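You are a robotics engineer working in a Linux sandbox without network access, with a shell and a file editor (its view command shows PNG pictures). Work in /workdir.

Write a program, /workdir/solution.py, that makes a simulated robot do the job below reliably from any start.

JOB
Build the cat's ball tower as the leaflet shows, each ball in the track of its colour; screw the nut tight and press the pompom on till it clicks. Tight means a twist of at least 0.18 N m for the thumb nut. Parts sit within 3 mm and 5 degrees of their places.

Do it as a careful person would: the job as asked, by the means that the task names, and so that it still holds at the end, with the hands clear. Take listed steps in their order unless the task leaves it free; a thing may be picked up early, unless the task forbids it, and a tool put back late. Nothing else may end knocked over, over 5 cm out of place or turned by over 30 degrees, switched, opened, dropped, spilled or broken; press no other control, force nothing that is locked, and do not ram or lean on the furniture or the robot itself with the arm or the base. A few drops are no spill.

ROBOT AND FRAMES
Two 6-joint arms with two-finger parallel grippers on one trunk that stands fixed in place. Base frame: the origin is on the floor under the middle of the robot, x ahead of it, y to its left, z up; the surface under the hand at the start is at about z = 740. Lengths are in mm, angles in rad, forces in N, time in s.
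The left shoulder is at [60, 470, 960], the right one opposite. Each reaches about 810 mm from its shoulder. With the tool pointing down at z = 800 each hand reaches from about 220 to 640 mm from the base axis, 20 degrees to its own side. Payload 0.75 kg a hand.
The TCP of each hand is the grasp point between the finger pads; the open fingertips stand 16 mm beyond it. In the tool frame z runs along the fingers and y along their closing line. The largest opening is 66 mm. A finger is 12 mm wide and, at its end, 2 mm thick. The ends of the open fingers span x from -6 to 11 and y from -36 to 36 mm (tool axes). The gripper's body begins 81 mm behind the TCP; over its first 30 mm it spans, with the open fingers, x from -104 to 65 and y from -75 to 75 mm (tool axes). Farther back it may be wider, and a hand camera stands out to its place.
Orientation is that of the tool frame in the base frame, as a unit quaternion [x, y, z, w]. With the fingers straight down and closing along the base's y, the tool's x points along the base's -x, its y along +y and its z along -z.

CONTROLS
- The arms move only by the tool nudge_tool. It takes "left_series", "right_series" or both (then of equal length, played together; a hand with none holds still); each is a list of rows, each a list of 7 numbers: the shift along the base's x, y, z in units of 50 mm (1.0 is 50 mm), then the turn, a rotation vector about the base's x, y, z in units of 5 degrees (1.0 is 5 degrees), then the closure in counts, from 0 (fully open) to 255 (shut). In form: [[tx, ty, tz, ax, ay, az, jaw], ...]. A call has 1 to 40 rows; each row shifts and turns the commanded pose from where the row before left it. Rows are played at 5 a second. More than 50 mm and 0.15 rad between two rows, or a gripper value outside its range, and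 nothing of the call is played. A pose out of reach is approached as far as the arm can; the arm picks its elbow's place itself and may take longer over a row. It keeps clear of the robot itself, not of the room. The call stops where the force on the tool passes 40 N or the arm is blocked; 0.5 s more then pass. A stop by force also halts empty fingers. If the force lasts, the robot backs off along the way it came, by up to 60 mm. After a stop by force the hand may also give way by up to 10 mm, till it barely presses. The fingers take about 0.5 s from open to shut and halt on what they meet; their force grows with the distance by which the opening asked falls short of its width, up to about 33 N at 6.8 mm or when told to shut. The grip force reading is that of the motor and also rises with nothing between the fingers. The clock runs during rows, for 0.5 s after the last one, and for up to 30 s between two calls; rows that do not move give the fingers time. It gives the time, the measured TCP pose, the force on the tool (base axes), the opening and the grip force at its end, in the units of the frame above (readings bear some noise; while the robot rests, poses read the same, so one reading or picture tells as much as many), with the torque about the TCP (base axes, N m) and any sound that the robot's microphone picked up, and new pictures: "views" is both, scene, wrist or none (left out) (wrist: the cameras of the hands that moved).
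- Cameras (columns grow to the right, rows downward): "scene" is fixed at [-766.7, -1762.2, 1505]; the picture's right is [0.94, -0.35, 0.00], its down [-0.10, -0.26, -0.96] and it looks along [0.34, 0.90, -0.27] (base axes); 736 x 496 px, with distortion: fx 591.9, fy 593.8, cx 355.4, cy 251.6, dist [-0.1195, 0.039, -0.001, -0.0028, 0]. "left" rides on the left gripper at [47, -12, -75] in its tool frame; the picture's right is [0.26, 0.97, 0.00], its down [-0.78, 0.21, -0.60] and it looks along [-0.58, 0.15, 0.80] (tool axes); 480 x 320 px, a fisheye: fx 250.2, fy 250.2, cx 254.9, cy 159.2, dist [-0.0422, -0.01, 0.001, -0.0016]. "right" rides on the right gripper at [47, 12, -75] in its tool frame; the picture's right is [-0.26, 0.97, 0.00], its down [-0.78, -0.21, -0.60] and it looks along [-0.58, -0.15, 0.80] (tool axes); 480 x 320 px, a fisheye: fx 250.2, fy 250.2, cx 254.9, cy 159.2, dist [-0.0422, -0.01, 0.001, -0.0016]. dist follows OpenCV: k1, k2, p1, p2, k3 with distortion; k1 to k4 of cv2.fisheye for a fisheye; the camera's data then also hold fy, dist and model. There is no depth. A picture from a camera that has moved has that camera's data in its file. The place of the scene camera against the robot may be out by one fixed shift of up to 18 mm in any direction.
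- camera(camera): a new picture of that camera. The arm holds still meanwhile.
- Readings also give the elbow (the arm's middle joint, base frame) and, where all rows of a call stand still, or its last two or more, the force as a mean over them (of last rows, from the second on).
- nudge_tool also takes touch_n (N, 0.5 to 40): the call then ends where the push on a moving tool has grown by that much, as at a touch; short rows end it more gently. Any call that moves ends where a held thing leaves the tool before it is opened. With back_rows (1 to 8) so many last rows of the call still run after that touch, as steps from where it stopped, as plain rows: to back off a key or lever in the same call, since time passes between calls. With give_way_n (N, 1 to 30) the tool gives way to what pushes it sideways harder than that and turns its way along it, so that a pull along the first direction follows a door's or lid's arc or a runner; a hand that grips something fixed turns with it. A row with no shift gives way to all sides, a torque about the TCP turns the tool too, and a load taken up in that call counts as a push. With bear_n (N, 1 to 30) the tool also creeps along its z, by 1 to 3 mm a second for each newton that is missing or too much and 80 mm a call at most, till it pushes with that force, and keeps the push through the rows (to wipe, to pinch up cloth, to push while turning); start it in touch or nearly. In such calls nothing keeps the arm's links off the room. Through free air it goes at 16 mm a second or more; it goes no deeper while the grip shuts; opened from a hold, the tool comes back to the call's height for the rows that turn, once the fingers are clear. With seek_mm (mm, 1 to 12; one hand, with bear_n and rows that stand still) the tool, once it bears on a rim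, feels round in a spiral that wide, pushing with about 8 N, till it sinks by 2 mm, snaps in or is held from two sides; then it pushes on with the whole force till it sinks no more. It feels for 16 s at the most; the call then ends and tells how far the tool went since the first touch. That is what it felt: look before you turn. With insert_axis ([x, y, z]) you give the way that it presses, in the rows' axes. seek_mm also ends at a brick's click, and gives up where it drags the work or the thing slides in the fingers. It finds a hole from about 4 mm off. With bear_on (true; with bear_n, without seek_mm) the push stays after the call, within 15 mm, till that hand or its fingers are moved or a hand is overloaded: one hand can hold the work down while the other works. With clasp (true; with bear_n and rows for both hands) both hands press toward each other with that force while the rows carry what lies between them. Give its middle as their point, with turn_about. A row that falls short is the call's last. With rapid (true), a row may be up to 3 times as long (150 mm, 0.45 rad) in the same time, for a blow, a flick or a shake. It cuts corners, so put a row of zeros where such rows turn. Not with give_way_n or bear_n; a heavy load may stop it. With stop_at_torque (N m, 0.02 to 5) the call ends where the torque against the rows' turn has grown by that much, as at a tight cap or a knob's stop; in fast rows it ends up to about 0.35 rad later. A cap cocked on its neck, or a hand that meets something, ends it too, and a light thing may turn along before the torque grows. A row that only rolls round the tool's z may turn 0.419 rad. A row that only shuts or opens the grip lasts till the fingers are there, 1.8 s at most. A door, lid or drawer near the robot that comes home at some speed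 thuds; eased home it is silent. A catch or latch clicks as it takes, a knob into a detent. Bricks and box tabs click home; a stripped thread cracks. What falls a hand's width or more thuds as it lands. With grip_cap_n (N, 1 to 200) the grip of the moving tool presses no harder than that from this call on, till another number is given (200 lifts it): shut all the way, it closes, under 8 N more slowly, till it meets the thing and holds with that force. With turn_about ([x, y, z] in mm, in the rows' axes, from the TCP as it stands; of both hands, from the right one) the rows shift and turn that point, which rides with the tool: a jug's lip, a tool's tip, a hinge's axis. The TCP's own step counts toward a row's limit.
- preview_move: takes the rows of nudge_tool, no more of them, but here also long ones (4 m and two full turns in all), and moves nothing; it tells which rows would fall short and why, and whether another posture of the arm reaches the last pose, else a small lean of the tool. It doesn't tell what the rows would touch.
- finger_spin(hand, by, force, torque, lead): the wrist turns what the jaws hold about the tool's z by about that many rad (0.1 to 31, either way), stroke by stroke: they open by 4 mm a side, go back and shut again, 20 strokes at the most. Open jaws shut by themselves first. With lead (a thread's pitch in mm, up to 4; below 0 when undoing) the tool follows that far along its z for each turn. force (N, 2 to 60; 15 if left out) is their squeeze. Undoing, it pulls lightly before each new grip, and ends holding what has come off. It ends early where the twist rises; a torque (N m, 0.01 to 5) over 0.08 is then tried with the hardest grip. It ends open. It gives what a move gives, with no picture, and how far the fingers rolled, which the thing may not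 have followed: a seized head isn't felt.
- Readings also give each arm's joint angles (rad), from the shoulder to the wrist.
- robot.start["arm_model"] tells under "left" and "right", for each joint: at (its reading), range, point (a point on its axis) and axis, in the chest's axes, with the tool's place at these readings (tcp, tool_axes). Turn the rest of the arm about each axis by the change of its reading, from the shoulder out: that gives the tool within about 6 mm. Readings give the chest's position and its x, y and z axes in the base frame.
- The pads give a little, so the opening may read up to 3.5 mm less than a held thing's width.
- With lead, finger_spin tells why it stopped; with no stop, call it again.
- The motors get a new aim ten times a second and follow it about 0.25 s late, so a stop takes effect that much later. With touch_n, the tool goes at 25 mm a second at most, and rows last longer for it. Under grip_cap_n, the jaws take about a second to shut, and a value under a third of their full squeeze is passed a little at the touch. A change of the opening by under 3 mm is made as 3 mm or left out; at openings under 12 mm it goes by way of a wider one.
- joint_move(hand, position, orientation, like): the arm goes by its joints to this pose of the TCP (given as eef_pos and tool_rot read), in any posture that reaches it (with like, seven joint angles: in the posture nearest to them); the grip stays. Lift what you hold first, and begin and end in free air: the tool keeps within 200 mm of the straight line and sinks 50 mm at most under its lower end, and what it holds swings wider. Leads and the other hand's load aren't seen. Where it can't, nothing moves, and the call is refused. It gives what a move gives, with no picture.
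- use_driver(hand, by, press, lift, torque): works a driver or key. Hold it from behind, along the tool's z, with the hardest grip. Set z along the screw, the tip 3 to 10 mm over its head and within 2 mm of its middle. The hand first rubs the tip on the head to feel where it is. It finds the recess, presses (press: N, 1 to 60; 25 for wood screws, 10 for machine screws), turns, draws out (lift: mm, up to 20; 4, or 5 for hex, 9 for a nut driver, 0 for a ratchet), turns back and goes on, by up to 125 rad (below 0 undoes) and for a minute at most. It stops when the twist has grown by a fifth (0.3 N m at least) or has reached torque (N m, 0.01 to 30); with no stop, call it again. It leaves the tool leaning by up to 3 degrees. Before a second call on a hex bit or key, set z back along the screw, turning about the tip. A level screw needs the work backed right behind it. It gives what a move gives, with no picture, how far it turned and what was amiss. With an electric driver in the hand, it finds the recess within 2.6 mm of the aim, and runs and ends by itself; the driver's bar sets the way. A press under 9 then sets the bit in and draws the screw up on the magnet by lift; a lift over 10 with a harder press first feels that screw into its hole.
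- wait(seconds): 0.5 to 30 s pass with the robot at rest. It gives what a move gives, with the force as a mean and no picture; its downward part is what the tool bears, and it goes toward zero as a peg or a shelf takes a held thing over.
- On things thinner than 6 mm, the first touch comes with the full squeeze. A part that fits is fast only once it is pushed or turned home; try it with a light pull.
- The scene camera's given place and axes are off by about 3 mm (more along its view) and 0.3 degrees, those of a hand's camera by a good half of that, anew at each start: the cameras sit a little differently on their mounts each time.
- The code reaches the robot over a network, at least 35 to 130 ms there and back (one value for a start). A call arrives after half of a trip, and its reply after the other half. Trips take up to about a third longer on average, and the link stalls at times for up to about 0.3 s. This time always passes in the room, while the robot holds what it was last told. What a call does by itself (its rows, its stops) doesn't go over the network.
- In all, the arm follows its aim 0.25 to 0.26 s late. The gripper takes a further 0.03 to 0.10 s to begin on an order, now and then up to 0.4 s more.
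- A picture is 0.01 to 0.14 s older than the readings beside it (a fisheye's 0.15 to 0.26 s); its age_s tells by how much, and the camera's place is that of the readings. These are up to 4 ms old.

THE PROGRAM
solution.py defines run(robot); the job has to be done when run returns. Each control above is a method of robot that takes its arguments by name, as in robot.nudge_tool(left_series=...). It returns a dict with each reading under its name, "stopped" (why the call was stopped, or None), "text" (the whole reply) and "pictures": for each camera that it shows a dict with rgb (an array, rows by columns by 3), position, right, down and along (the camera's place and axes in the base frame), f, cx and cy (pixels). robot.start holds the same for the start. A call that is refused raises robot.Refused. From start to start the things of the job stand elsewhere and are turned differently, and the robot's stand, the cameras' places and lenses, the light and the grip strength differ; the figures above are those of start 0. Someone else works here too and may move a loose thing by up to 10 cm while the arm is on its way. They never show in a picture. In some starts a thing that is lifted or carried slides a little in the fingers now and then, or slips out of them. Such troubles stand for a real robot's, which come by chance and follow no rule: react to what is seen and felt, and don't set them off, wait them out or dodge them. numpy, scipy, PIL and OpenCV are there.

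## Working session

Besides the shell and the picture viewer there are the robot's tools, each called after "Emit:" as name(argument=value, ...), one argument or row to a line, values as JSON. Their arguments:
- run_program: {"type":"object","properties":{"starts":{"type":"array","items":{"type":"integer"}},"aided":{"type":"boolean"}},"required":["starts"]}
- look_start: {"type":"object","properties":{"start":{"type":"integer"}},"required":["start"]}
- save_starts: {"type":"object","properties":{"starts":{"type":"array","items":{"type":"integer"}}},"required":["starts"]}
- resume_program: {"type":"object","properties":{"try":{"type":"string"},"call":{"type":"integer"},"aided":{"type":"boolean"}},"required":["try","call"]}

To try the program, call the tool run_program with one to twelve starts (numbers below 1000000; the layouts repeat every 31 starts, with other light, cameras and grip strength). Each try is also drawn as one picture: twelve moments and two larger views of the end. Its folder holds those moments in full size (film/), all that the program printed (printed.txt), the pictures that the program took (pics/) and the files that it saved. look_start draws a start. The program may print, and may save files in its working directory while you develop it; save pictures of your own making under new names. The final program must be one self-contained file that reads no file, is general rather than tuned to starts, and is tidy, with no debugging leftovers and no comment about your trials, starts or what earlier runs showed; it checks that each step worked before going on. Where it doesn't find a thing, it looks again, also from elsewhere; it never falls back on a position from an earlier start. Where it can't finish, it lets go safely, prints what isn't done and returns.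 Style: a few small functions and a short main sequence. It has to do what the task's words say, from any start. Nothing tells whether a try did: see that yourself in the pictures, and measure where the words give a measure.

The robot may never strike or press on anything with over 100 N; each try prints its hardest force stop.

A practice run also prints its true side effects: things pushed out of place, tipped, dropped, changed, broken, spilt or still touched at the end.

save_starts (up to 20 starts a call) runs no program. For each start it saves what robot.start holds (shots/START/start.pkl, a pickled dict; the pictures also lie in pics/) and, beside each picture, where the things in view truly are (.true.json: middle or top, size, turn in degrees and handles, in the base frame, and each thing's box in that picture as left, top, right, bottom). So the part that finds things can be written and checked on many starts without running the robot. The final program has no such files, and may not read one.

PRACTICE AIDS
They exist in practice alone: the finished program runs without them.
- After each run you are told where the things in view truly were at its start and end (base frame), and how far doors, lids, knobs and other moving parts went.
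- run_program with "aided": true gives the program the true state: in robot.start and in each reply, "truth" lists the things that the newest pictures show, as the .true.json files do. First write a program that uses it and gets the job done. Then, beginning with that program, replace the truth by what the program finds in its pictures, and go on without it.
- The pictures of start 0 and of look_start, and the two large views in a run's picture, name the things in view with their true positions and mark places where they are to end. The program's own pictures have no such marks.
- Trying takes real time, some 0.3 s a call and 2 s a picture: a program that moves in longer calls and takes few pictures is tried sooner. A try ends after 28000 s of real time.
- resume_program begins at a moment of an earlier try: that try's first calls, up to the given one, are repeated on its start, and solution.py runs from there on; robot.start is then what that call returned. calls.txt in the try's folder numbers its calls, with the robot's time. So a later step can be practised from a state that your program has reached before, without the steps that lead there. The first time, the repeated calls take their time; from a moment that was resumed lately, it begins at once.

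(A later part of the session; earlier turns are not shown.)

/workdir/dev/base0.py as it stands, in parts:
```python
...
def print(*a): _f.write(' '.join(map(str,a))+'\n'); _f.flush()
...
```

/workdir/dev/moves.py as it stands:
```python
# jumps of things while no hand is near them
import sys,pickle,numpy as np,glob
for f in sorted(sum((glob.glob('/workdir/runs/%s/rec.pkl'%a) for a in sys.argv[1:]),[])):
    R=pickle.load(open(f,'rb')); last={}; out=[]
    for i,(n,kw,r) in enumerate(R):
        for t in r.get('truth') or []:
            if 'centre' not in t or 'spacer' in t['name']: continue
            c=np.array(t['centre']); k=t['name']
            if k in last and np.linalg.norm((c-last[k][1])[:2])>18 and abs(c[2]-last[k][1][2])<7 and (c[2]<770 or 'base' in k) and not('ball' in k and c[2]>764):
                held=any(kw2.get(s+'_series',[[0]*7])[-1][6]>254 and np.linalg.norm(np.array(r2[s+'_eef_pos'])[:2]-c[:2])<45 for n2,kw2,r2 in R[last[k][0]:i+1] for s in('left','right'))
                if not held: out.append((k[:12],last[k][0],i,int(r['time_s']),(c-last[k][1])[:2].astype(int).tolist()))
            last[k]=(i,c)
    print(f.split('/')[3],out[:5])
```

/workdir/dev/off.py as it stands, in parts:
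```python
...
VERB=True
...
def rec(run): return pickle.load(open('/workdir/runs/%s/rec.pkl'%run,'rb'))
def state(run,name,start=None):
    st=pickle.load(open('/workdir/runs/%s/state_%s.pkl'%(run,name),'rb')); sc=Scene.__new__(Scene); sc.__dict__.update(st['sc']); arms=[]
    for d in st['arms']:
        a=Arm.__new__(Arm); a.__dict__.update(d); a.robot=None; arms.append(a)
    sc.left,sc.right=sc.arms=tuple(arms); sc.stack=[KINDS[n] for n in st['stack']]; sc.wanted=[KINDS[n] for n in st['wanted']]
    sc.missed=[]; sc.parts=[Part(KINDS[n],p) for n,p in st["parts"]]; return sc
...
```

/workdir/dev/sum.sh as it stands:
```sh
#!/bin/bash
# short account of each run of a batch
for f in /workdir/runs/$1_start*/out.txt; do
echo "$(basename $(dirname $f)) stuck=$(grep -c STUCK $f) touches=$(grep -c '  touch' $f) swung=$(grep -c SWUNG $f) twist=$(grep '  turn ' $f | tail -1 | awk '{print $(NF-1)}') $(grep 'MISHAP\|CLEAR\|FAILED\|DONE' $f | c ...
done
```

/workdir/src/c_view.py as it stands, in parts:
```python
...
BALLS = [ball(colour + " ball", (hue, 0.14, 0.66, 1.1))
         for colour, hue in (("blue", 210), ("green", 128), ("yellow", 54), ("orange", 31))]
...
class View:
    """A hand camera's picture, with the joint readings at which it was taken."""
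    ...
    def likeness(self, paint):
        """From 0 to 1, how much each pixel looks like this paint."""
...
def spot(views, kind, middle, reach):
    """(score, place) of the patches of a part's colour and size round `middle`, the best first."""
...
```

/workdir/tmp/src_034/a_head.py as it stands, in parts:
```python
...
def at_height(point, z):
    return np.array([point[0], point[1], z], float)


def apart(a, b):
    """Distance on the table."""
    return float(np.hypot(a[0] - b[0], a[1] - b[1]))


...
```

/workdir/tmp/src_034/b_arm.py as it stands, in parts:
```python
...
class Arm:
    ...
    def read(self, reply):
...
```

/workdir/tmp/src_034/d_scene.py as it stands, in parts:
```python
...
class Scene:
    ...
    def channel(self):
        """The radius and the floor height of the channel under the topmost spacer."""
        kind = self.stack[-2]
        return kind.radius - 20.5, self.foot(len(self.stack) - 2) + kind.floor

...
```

Emit:
run_program(
  starts=[44,50,55,59],
  aided=true,
)

```text
start 44: the program ran to its end; ended at 1757 s after 890 calls; force stops 0; side effects: none; picture: runs/035_start44/film.png
truly, at the start (base frame, mm): tower base middle [588.0, -83.0, 850.0], turned -90.0 degrees; blue ball middle [531.0, -480.0, 756.0], turned 145.0 degrees; tower spacer middle [431.0, -24.0, 751.0], turned -100.0 degrees; green track middle [614.0, 273.0, 750.0], turned -7.0 degrees; green ball middle [388.0, -360.0, 756.0], turned -173.0 degrees; tower spacer middle [414.0, 218.0, 751.0], turned -14.0 degrees; yellow track middle [625.0, -358.0, 750.0], turned -90.0 degrees; yellow ball middle [389.0, -497.0, 756.0], turned -177.0 degrees; tower spacer middle [419.0, -86.0, 751.0], turned -88.0 degrees; orange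 track middle [472.0, -258.0, 750.0], turned -90.0 degrees; orange ball middle [692.0, -495.0, 756.0], turned 87.0 degrees; tower spacer middle [576.0, 102.0, 751.0], turned -112.0 degrees; tower roof middle [460.0, 77.0, 749.0], turned -90.0 degrees; thumb nut middle [768.0, -353.0, 747.0], turned -106.0 degrees; pompom teaser middle [597.0, -220.0, 752.0], turned 176.0 degrees; ball stand middle [458.0, -418.0, 744.0], turned -90.0 degrees
truly, at the end (base frame, mm): tower base middle [500.0, -18.0, 850.0], turned -93.0 degrees; blue ball middle [421.0, -47.0, 766.0], turned -170.0 degrees; green track middle [500.0, -18.0, 799.0], turned -34.0 degrees; green ball middle [432.0, -43.0, 808.0], turned -130.0 degrees; yellow track middle [500.0, -18.0, 841.0], turned -75.0 degrees; yellow ball middle [442.0, -41.0, 850.0], turned -105.0 degrees; orange track middle [500.0, -18.0, 883.0], turned -79.0 degrees; orange ball middle [454.0, -38.0, 892.0], turned 143.0 degrees; tower roof middle [500.0, -18.0, 924.0], turned -104.0 degrees; thumb nut middle [500.0, -18.0, 940.0], turned -87.0 degrees; pompom teaser middle [500.0, -18.0, 990.0], turned -120.0 degrees; dental chew box middle [450.0, -578.0, 756.0], turned -6.0 degrees; ball stand middle [458.0, -418.0, 744.0], turned -90.0 degrees; kitten food can middle [445.0, -668.0, 759.0], turned -90.0 degrees; puppy biscuit box middle [545.0, -613.0, 759.0], turned -86.0 degrees; address label middle [675.0, -603.0, 815.0], turned -90.0 degrees
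The tower is built.

start 50: the program ran to its end; ended at 1561 s after 735 calls; force stops 0; side effects: none; picture: runs/035_start50/film.png
truly, at the start (base frame, mm): tower base middle [488.0, -33.0, 850.0], turned -90.0 degrees; blue ball middle [297.0, -463.0, 756.0], turned -11.0 degrees; tower spacer middle [341.0, 316.0, 751.0], turned -20.0 degrees; green track middle [500.0, 262.0, 750.0], turned -90.0 degrees; green ball middle [310.0, -30.0, 756.0], turned -94.0 degrees; tower spacer middle [279.0, 372.0, 751.0], turned -102.0 degrees; yellow track middle [525.0, -308.0, 750.0], turned -90.0 degrees; yellow ball middle [288.0, -328.0, 756.0], turned -99.0 degrees; tower spacer middle [496.0, 122.0, 751.0], turned -110.0 degrees; orange track middle [364.0, -217.0, 750.0], turned -88.0 degrees; orange ball middle [414.0, -461.0, 756.0], turned -96.0 degrees; tower spacer middle [574.0, 121.0, 751.0], turned -96.0 degrees; tower roof middle [348.0, 140.0, 749.0], turned -96.0 degrees; thumb nut middle [491.0, -438.0, 747.0], turned -145.0 degrees; pompom teaser middle [705.0, -349.0, 752.0], turned -60.0 degrees; ball stand middle [358.0, -368.0, 744.0], turned -90.0 degrees
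truly, at the end (base frame, mm): tower base middle [487.0, -30.0, 850.0], turned -93.0 degrees; blue ball middle [412.0, -69.0, 766.0], turned 65.0 degrees; green track middle [487.0, -31.0, 799.0], turned -124.0 degrees; green ball middle [458.0, -97.0, 808.0], turned -115.0 degrees; yellow track middle [487.0, -30.0, 841.0], turned -63.0 degrees; yellow ball middle [459.0, -86.0, 850.0], turned -174.0 degrees; orange track middle [487.0, -30.0, 883.0], turned -91.0 degrees; orange ball middle [441.0, -50.0, 892.0], turned -16.0 degrees; tower spacer middle [487.0, -30.0, 904.0], turned -122.0 degrees; tower roof middle [487.0, -30.0, 924.0], turned -94.0 degrees; thumb nut middle [487.0, -30.0, 940.0], turned -118.0 degrees; pompom teaser middle [487.0, -30.0, 990.0], turned -122.0 degrees; dental chew box middle [350.0, -528.0, 756.0], turned -6.0 degrees; kitten food can middle [345.0, -618.0, 759.0], turned -90.0 degrees; puppy biscuit box middle [445.0, -563.0, 759.0], turned -86.0 degrees; ball stand middle [358.0, -368.0, 744.0], turned -90.0 degrees
The tower is built.

start 55: the program ran to its end; ended at 2015 s after 866 calls; force stops 0; side effects: none; picture: runs/035_start55/film.png
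truly, at the start (base frame, mm): tower base middle [488.0, -33.0, 850.0], turned -90.0 degrees; blue ball middle [506.0, -183.0, 756.0], turned 15.0 degrees; tower spacer middle [338.0, 286.0, 751.0], turned -5.0 degrees; green track middle [500.0, 262.0, 750.0], turned -90.0 degrees; green ball middle [403.0, -466.0, 756.0], turned 13.0 degrees; tower spacer middle [502.0, 121.0, 751.0], turned 10.0 degrees; yellow track middle [525.0, -308.0, 750.0], turned -90.0 degrees; yellow ball middle [399.0, -336.0, 760.0], turned 21.0 degrees; tower spacer middle [309.0, -98.0, 751.0], turned 159.0 degrees; orange track middle [372.0, -208.0, 750.0], turned -90.0 degrees; orange ball middle [574.0, -447.0, 756.0], turned 14.0 degrees; tower spacer middle [332.0, -27.0, 751.0], turned 87.0 degrees; tower roof middle [360.0, 127.0, 749.0], turned -90.0 degrees; thumb nut middle [330.0, -466.0, 747.0], turned 103.0 degrees; pompom teaser middle [712.0, -395.0, 752.0], turned -134.0 degrees; ball stand middle [355.0, -351.0, 744.0], turned -85.0 degrees
truly, at the end (base frame, mm): tower base middle [486.0, -33.0, 850.0], turned -89.0 degrees; blue ball middle [455.0, -113.0, 766.0], turned 26.0 degrees; green track middle [486.0, -33.0, 799.0], turned -120.0 degrees; green ball middle [421.0, -63.0, 808.0], turned 99.0 degrees; yellow track middle [486.0, -33.0, 841.0], turned -67.0 degrees; yellow ball middle [463.0, -91.0, 850.0], turned 23.0 degrees; orange track middle [486.0, -33.0, 883.0], turned -83.0 degrees; orange ball middle [443.0, -58.0, 892.0], turned 77.0 degrees; tower spacer middle [486.0, -33.0, 904.0], turned 73.0 degrees; tower roof middle [486.0, -33.0, 924.0], turned -85.0 degrees; thumb nut middle [486.0, -33.0, 940.0], turned 135.0 degrees; pompom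 teaser middle [486.0, -33.0, 990.0], turned -121.0 degrees; dental chew box middle [350.0, -528.0, 756.0], turned -6.0 degrees; kitten food can middle [345.0, -618.0, 759.0], turned -90.0 degrees; puppy biscuit box middle [445.0, -563.0, 759.0], turned -86.0 degrees; ball stand middle [355.0, -351.0, 744.0], turned -85.0 degrees
Mishap: the yellow ball is not seen in its place.
Mishap: the nut is no longer where it was.
The tower is built.

start 59: the program ran to its end; ended at 1489 s after 691 calls; force stops 0; side effects: none; picture: runs/035_start59/film.png
truly, at the start (base frame, mm): tower base middle [438.0, -33.0, 850.0], turned -90.0 degrees; blue ball middle [606.0, -357.0, 756.0], turned -166.0 degrees; tower spacer middle [267.0, 340.0, 751.0], turned -119.0 degrees; green track middle [436.0, 274.0, 750.0], turned -90.0 degrees; green ball middle [282.0, -361.0, 760.0], turned 130.0 degrees; tower spacer middle [301.0, 261.0, 751.0], turned -38.0 degrees; yellow track middle [475.0, -308.0, 750.0], turned -90.0 degrees; yellow ball middle [271.0, -88.0, 756.0], turned -110.0 degrees; tower spacer middle [498.0, 125.0, 751.0], turned 124.0 degrees; orange track middle [306.0, -221.0, 750.0], turned -86.0 degrees; orange ball middle [237.0, -447.0, 756.0], turned -145.0 degrees; tower spacer middle [282.0, -26.0, 751.0], turned 37.0 degrees; tower roof middle [310.0, 127.0, 749.0], turned -90.0 degrees; thumb nut middle [448.0, -425.0, 747.0], turned -170.0 degrees; pompom teaser middle [594.0, -458.0, 752.0], turned -175.0 degrees; ball stand middle [296.0, -382.0, 744.0], turned -73.0 degrees
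truly, at the end (base frame, mm): tower base middle [432.0, -45.0, 850.0], turned -97.0 degrees; blue ball middle [415.0, -130.0, 766.0], turned -117.0 degrees; green track middle [432.0, -45.0, 799.0], turned -99.0 degrees; green ball middle [405.0, -114.0, 808.0], turned 129.0 degrees; yellow track middle [431.0, -46.0, 841.0], turned -71.0 degrees; yellow ball middle [406.0, -103.0, 850.0], turned -134.0 degrees; orange track middle [432.0, -45.0, 883.0], turned -90.0 degrees; orange ball middle [389.0, -69.0, 892.0], turned -4.0 degrees; tower roof middle [432.0, -46.0, 924.0], turned -92.0 degrees; thumb nut middle [432.0, -45.0, 940.0], turned -170.0 degrees; pompom teaser middle [432.0, -45.0, 990.0], turned -118.0 degrees; dental chew box middle [300.0, -528.0, 756.0], turned -6.0 degrees; puppy biscuit box middle [395.0, -563.0, 759.0], turned -86.0 degrees; address label middle [525.0, -553.0, 815.0], turned -90.0 degrees; ball stand middle [296.0, -382.0, 744.0], turned -73.0 degrees; kitten food can middle [295.0, -618.0, 759.0], turned -90.0 degrees
The tower is built.
```

```bash
cd /workdir; bash dev/sum.sh 035; grep -H -B2 MISHAP runs/035_*/out.txt | grep -v '^--' | sed 's/runs.035_start//; s/.out.txt//' | cut -c1-260
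```

```text
035_start44 stuck=1 touches=2 swung=0 twist=0.34 DONE;
035_start50 stuck=2 touches=2 swung=2 twist=0.31 DONE;
035_start55 stuck=1 touches=2 swung=0 twist=0.32  yellow ball is not seen in its place; nut is no longer where it was;DONE;
035_start59 stuck=1 touches=2 swung=1 twist=0.32 DONE;
55-      sink [-2.82  0.03 -3.2 ] 836 [0.6 0.6 0.5]
55-  ball [-0.96 -0.2  -0.57] [-0.6  0.9 -1.6] 30.4
55:MISHAP the yellow ball is not seen in its place
55-      sink [-0.24 -0.74 -0.81] 792 [-0.6 -1.1  1.5]
55-      sink [ 1.02  1.49 -0.78] 775 [0.5 0.4 0.4]
55:MISHAP the nut is no longer where it was
```

```bash
cd /workdir; python dev/moves.py '035_start55'; cat > tmp/t2.py <<'EOF'
exec(open('/workdir/dev/off.py').read()); VERB=False
run='035_start55'; R=rec(run); sc=state(run,'roof'); full=list(sc.stack); k=0; ims=[]
for i,(nm,kw,r) in enumerate(R):
    side='left' if 'left_series' in kw else 'right'
    if k<4 and kw.get('views')=='wrist' and abs(kw[side+'_series'][-1][6]-255*(1-42/66))<.1:
        a=getattr(sc,side); a.read(r); v=View(a); sc.stack=full[:2*k+2]; kind=BALLS[k]; k+=1
        radius,floor=sc.channel(); c=spot([v],kind,at_height(sc.base,floor),radius+10)
        print(kind.name,[(round(float(s),2),round(apart(p,sc.base)-radius,1)) for s,p in c],v.grey)
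        if k>=3:
            g=lambda x: cv2.cvtColor((x*255).clip(0,255).astype(np.uint8),cv2.COLOR_GRAY2BGR)
            ims.append(np.hstack([x[::-1,::-1][100:320,80:380] for x in (r['pictures'][side]['rgb'][...,::-1],g(v.saturation),g(v.likeness(kind.paint)),g(v.hue/90))]))
cv2.imwrite('tmp/v.png',np.vstack(ims))
EOF
python tmp/t2.py
```

```text
035_start55 [('thumb nut', 476, 477, 1140, [79, 12])]
blue ball [(0.68, 0.7), (0.36, -57.6), (0.32, -9.3), (0.32, -47.3)] [174.1  166.21 150.86]
green ball [(0.79, -0.7)] [201.27 189.91 171.47]
yellow ball [(0.48, -7.2), (0.45, 8.4), (0.37, -7.1), (0.37, -9.6), (0.37, -41.4), (0.37, -34.6), (0.32, 7.8), (0.32, -7.5)] [192.38 180.81 160.8 ]
orange ball [(0.91, -0.3)] [183.73 174.63 159.19]
```

View /workdir/tmp/v.png

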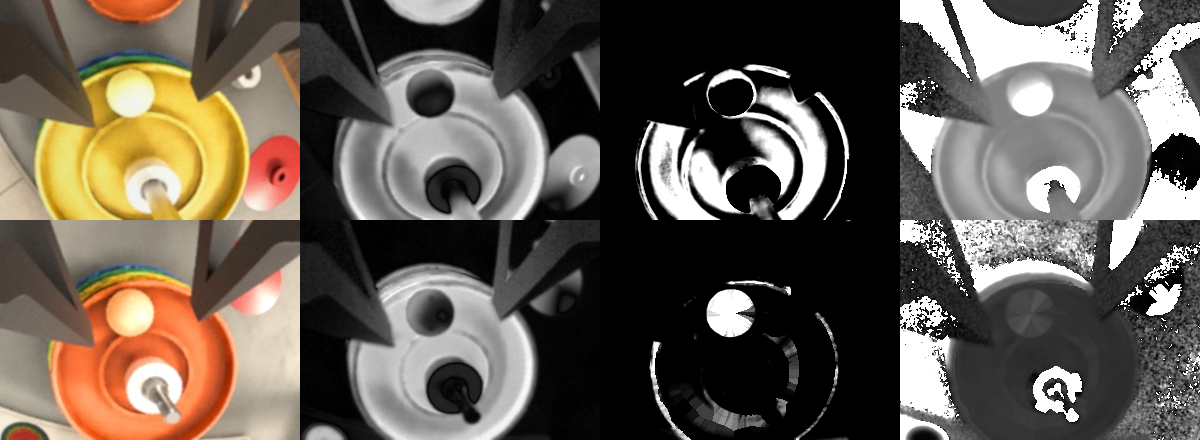

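```bash
cd /workdir; ls; ls src dev; wc -l src/*; cat tmp/t2.py
```

```text
__pycache__
dev
pics
runs
shots
solution.py
src
start0
tmp
dev:
base0.py
build.sh
cam0.py
final.py
mapv.py
mont.py
moves.py
off.py
rec.py
reg.py
sub.py
sum.sh
tl.py
twist.sh

src:
a_head.py
b_arm.py
c_view.py
d_scene.py
e_steps.py
f_finish.py
g_main.py
   78 src/a_head.py
  236 src/b_arm.py
  278 src/c_view.py
  230 src/d_scene.py
  357 src/e_steps.py
  228 src/f_finish.py
   73 src/g_main.py
 1480 total
exec(open('/workdir/dev/off.py').read()); VERB=False
run='035_start55'; R=rec(run); sc=state(run,'roof'); full=list(sc.stack); k=0; ims=[]
for i,(nm,kw,r) in enumerate(R):
    side='left' if 'left_series' in kw else 'right'
    if k<4 and kw.get('views')=='wrist' and abs(kw[side+'_series'][-1][6]-255*(1-42/66))<.1:
        a=getattr(sc,side); a.read(r); v=View(a); sc.stack=full[:2*k+2]; kind=BALLS[k]; k+=1
        radius,floor=sc.channel(); c=spot([v],kind,at_height(sc.base,floor),radius+10)
        print(kind.name,[(round(float(s),2),round(apart(p,sc.base)-radius,1)) for s,p in c],v.grey)
        if k>=3:
            g=lambda x: cv2.cvtColor((x*255).clip(0,255).astype(np.uint8),cv2.COLOR_GRAY2BGR)
            ims.append(np.hstack([x[::-1,::-1][100:320,80:380] for x in (r['pictures'][side]['rgb'][...,::-1],g(v.saturation),g(v.likeness(kind.paint)),g(v.hue/90))]))
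cv2.imwrite('tmp/v.png',np.vstack(ims))
```

```bash
cd /workdir; cat src/a_* src/b_*
```

```text
"""Builds the cat's ball tower as the leaflet shows.

The hands calibrate themselves on the parts lying on the table. Each part is then
found with a hand camera, gripped with the hand leaning clear of the post, and
carried all the way down to its seat. Lengths are in mm, directions in degrees.
"""
from collections import namedtuple
from functools import cached_property
from itertools import product

import cv2
import numpy as np
from scipy.ndimage import distance_transform_edt, gaussian_filter1d, maximum_filter, minimum_filter1d
from scipy.optimize import least_squares
from scipy.spatial import cKDTree
from scipy.spatial.transform import Rotation

UP = np.array([0.0, 0.0, 1.0])
TABLE = 740.0
POST_TOP = TABLE + 221.0
SHOULDER = TABLE + 186.0  # where the post narrows
THREAD = TABLE + 200.0  # where the nut's foot meets the thread
PITCH = 1.25
TRAVEL = POST_TOP + 24.0
PLATFORM = 182.0  # the robot's own platform ends short of this x
FULL_OPENING = 66.0


class Failed(Exception):
    """A step did not work."""


# ---------------------------------------------------------------- geometry

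def about_z(angle):
    c, s = np.cos(angle), np.sin(angle)
    return np.array([[c, -s, 0], [s, c, 0], [0, 0, 1]])


def about_y(angle):
    c, s = np.cos(angle), np.sin(angle)
    return np.array([[c, 0, s], [0, 1, 0], [-s, 0, c]])


def lean(azimuth, tilt):
    """Tool axes with the fingers `tilt` off the vertical toward `azimuth`, the camera on top."""
    return about_z(np.radians(azimuth + 180)) @ about_y(np.radians(180 + tilt))


def level(azimuth):
    return about_z(np.radians(azimuth))[:, 0]


def bearing(vector):
    return np.degrees(np.arctan2(vector[1], vector[0]))


def wrapped(degrees):
    return (degrees + 180) % 360 - 180


def unit(vectors):
    return vectors / (np.linalg.norm(vectors, axis=-1, keepdims=True) + 1e-12)


def at_height(point, z):
    return np.array([point[0], point[1], z], float)


def apart(a, b):
    """Distance on the table."""
    return float(np.hypot(a[0] - b[0], a[1] - b[1]))


def turn_between(start, end):
    return Rotation.from_matrix(end @ start.T).as_rotvec()




# ---------------------------------------------------------------- arms

GRIP = np.array([-1.5, 0.0, 9.0])
# Joint offsets, the shoulder's shift, and the hand camera's shift and turn on its mount.
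LIKELY_ERRORS = np.repeat([0.012, 0.045, 4.0, 3.0, 0.003], 3)


class Arm:
    """One arm: its kinematics, their calibration, and moves that make up for joint friction.

    Moves steer `held`, a point in tool axes: the middle of the grip, or the foot of a gripped part.
    """

    LOW = np.array([-2.9, -1.6, 0.45, -2.9, 0.27, -2.97])
    HIGH = np.array([2.9, 1.21, 2.9, 2.9, 2.06, 2.97])
    SLACK = np.array([0.06, 0.0, 0.1, 0.06, 0.06, 0.06])  # how far an aim may lie beyond these
    LEVER = np.array([600.0, 600.0, 450.0, 150.0, 200.0, 60.0])
    STIFFNESS = 1000 * np.array([80.0, 190.0, 300.0, 70.0, 100.0, 10.5])  # N mm per rad

    def __init__(self, robot, side):
        self.robot, self.side = robot, side
        self.sign = 1 if side == "right" else -1
        model = robot.start["arm_model"][side]
        shoulder, elbow, wrist = (np.array(model["point"][i]) for i in (1, 3, 5))
        self.shoulder = shoulder + robot.start["chest position"]
        self.home = self.shoulder + [270, 0, 80]
        self.links = [np.linalg.norm(v) for v in (elbow - shoulder, wrist - elbow, model["tcp"] - wrist)]
        self.crook = np.arccos(unit(elbow - shoulder) @ unit(wrist - elbow)) - model["at"][3]
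        self.errors = np.zeros(len(LIKELY_ERRORS))
        self.lag_up = np.array([-3, 4, 0, -6, -4, -6]) / 1000
        self.lag_down = np.array([3, 26, 16, 4, 5, 6]) / 1000
        self.opening_asked, self.held, self.load, self.sounds = FULL_OPENING, GRIP, None, []
        self.read(robot.start)
        tcp, axes = self.forward(self.q)
        picture = robot.start["pictures"][side]
        camera = Rotation.from_matrix(np.column_stack([picture["right"], picture["down"], picture["along"]]))
        self.mount = axes.T @ (picture["position"] - tcp), axes.T @ camera.as_matrix()
        self.aim = self.q.copy()

    def forward(self, q):
        swing = about_z(self.sign * q[0])
        forearm = swing @ about_y(q[1] + q[2])
        axes = forearm @ about_z(self.sign * q[3]) @ about_y(q[4]) @ about_z(self.sign * q[5])
        upper = swing @ about_y(q[1] - self.crook)
        return self.shoulder + np.column_stack([upper[:, 2], forearm[:, 2], axes[:, 2]]) @ self.links, axes

    def inverse(self, tcp, axes):
        upper, fore, hand = self.links
        wrist = tcp - hand * axes[:, 2] - self.shoulder
        bend = np.arccos(np.clip((wrist @ wrist - upper ** 2 - fore ** 2) / (2 * upper * fore), -1, 1))
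        swing = np.arctan2(wrist[1], wrist[0])
        lift = (np.arctan2(np.hypot(*wrist[:2]), wrist[2])
                - np.arctan2(fore * np.sin(bend), upper + fore * np.cos(bend)))
        m = (about_z(swing) @ about_y(lift + bend)).T @ axes
        return np.array([self.sign * swing, lift + self.crook, bend - self.crook,
                         self.sign * np.arctan2(m[1, 2], m[0, 2]), np.arccos(np.clip(m[2, 2], -1, 1)),
                         self.sign * np.arctan2(m[2, 1], -m[2, 0])])

    def tool(self, q=None):
        """Where the TCP truly is at these joint readings, and the tool's axes."""
        tcp, axes = self.forward((self.q if q is None else q) + self.errors[:6])
        return tcp + self.errors[6:9], axes

    def pose(self, q=None):
        tcp, axes = self.tool(q)
        return tcp + axes @ self.held, axes

    def joints(self, point, axes):
        """The joint readings that truly give this pose."""
        return self.inverse(point - axes @ self.held - self.errors[6:9], axes) - self.errors[:6]

    def allows(self, q):
        return bool(np.all(q > self.LOW) and np.all(q < self.HIGH))

    def can_aim(self, q):
        return bool(np.all(q > self.LOW - self.SLACK) and np.all(q < self.HIGH + self.SLACK + 0.01))

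    def reaches(self, point, axes):
        return self.allows(self.joints(point, axes))

    def nearest(self, point, axes):
        """The joint readings for a pose, drawn in toward the shoulder if it is too far out."""
        for _ in range(150):
            q = self.joints(point, axes)
            if q[2] > self.LOW[2] - 0.03 and q[1] < self.HIGH[1] + 0.005:
                break
            point = point - 2 * level(self.outward(point))
        return q

    def outward(self, point):
        return bearing(point - self.shoulder)

    def facing(self, point, offset, tilt):
        """Tool axes for a point, turned by `offset` from the arm's own direction."""
        return lean(self.outward(point) + offset, tilt)

    def read(self, reply):
        self.reply = reply
        self.q = self.inverse(np.array(reply[self.side + "_eef_pos"]),
                              Rotation.from_quat(reply[self.side + "_tool_rot"]).as_matrix())
        self.opening = reply[self.side + "_opening"]
        self.force, self.torque = np.array(reply[self.side + "_contact_force"]), np.array(reply[self.side + "_torque"])
        if reply.get("heard"):
            self.sounds.append(str(reply["heard"]))

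    def lose_aim(self):
        self.aim = self.q - (self.lag_up + self.lag_down) / 2

    def anchor(self):
        """Sets the commanded pose to a known value. Only in free air."""
        self.lose_aim()
        self.aim[2] = max(self.aim[2], 0.35)
        tcp, axes = self.forward(self.aim)
        self.read(self.robot.joint_move(hand=self.side, position=tcp.tolist(),
                                        orientation=Rotation.from_matrix(axes).as_quat().tolist(),
                                        like=np.insert(self.aim, 2, 0).tolist()))

    def play(self, aims, rest=2, **options):
        """Commands these joint aims, a row each."""
        jaw = float(np.clip(255 * (1 - self.opening_asked / FULL_OPENING), 0, 255))
        rows, (tcp, axes) = [], self.forward(self.aim)
        for aim in np.clip(np.reshape(aims, (-1, 6)), self.LOW - self.SLACK, self.HIGH + self.SLACK):
            next_tcp, next_axes = self.forward(aim)
            shift, turn = next_tcp - tcp, turn_between(axes, next_axes)
            parts = int(max(np.linalg.norm(shift) / 48, np.linalg.norm(turn) / 0.145)) + 1
            rows += [[*(shift / 50 / parts).tolist(), *(np.degrees(turn) / 5 / parts).tolist(), jaw]] * parts
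            tcp, axes, self.aim = next_tcp, next_axes, aim
        rows += [[0, 0, 0, 0, 0, 0, jaw]] * rest
        for first in range(0, len(rows), 40):
            self.read(self.robot.nudge_tool(**{self.side + "_series": rows[first:first + 40]}, **options))
            if self.reply["stopped"] or "short by" in self.reply["text"]:
                self.lose_aim()
                raise Failed(f"the {self.side} arm was stopped")

    def touching(self):
        """Whether the force is more than friction and a carried load account for."""
        return self.force[2] > 5 or np.linalg.norm(self.force) > 11

    def follow(self, path, free=True, **options):
        """Moves through joint readings, leading each joint by the lag it shows in its direction."""
        lag, passed, heading, aims = self.q - self.aim, self.q, np.zeros(6), []
        for q in path:
            moving = np.abs(q - passed) * self.LEVER > 0.3
            heading = np.where(moving, np.sign(q - passed), heading)
            passed = np.where(moving, q, passed)
            lag = np.where(heading > 0, self.lag_up, np.where(heading < 0, self.lag_down, lag))
            aims.append(passed - lag)
        self.play(aims, **options)
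        if free and not self.touching():
            lag = np.clip(self.q - self.aim, -0.08, 0.08)
            self.lag_up = np.where(heading > 0, lag, np.minimum(self.lag_up, lag))
            self.lag_down = np.where(heading < 0, lag, np.maximum(self.lag_down, lag))

    def line(self, start, end, step):
        """Joint readings along the straight line between two poses."""
        turn = turn_between(start[1], end[1])
        count = int(max(np.linalg.norm(end[0] - start[0]), 300 * np.linalg.norm(turn)) / step) + 1
        return [self.nearest(start[0] + s * (end[0] - start[0]), Rotation.from_rotvec(s * turn).as_matrix() @ start[1])
                for s in np.arange(1, count + 1) / count]

    def route(self, point, axes, height, step=30):
        """Joint readings that lead up to `height`, across, and down to a pose."""
        here = self.pose()
        up = self.line(here, (at_height(here[0], max(height, here[0][2])), here[1]), step)
        over = at_height(point, max(height, point[2])), axes
        end = self.nearest(*over)
        count = int(np.linalg.norm((end - up[-1]) * np.maximum(self.LEVER, 230)) / step) + 1
        across = [self.lifted(q, height) for q in np.linspace(up[-1], end, count + 1)]
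        return up + across + [end] + self.line(over, (point, axes), step)

    def lifted(self, q, height):
        """These joint readings, changed so that neither finger dips below a height."""
        point, axes = self.pose(q)
        return self.nearest(point + max(height - point[2] + abs(axes[2, 1]) * self.opening_asked / 2, 0) * UP, axes)

    def sweep(self, point, axes, step=15):
        """Poses on the straight way to a pose. The hand turns about the vertical, within its roll."""
        start, end = (np.r_[p, (bearing(a[:, 0]) - self.outward(p)) % 360, np.degrees(np.arcsin(a[2, 0]))]
                      for p, a in (self.pose(), (point, axes)))
        count = int(max(apart(start, end), 2 * abs(end[3] - start[3])) / step) + 2
        return [(row[:3], self.facing(row[:3], *row[3:])) for row in np.linspace(start, end, count)]

    def go(self, point, axes=None, step=15, **options):
        """Moves in a straight line."""
        here = self.pose()
        self.follow(self.line(here, (point, here[1] if axes is None else axes), step), **options)

    def travel(self, point, axes, height=TRAVEL):
        self.follow(self.route(point, axes, height))

    def settle(self, point, axes, within, tries=6):
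        """Corrects until the pose is met within so many mm."""
        for _ in range(tries):
            now, now_axes = self.pose()
            off, askew = np.linalg.norm((now - point) * [1, 1, 0.7]), np.linalg.norm(turn_between(now_axes, axes))
            if max(off, 50 * askew) < within:
                return
            self.follow([self.nearest(point, axes)])
            if np.linalg.norm(self.force) > 14:
                raise Failed(f"the {self.side} hand met something")

    def sink(self, point, axes, step=30, within=1.5):
        """Goes down to a point step by step. Tells whether it got there before it met something."""
        for _ in range(int((self.pose()[0][2] - point[2]) / step) + 5):
            z = self.pose()[0][2]
            if z < point[2] + within:
                return True
            self.go(at_height(point, max(z - step, point[2])), axes, step=step / 3)
            log('      sink', self.pose()[0] - at_height(point, max(z - step, point[2])), round(self.pose()[0][2]), self.force)
            if self.force[2] > 5:
                break
        return self.pose()[0][2] < point[2] + within

    def strain(self, force):
        """By how much the joints must be led for the held point to push with this force."""
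        here = self.pose()[0]
        levers = np.array([self.pose(self.q + step)[0] - here for step in 1e-4 * np.eye(6)]) / 1e-4
        return levers @ force / self.STIFFNESS

    def push(self, point, axes, *forces, **options):
        """Aims at a pose, and leans into the held point with these forces in turn."""
        aim = self.nearest(point, axes) - (self.lag_up + self.lag_down) / 2
        self.play([aim + self.strain(force) for force in forces], **options)

    def set_opening(self, opening, **options):
        self.opening_asked = opening
        self.play([], rest=3, **options)

    def look(self):
        self.play([], rest=1, views="wrist")
        return View(self)

    def park(self):
        self.travel(self.home, self.facing(self.home, 180, 0))
```

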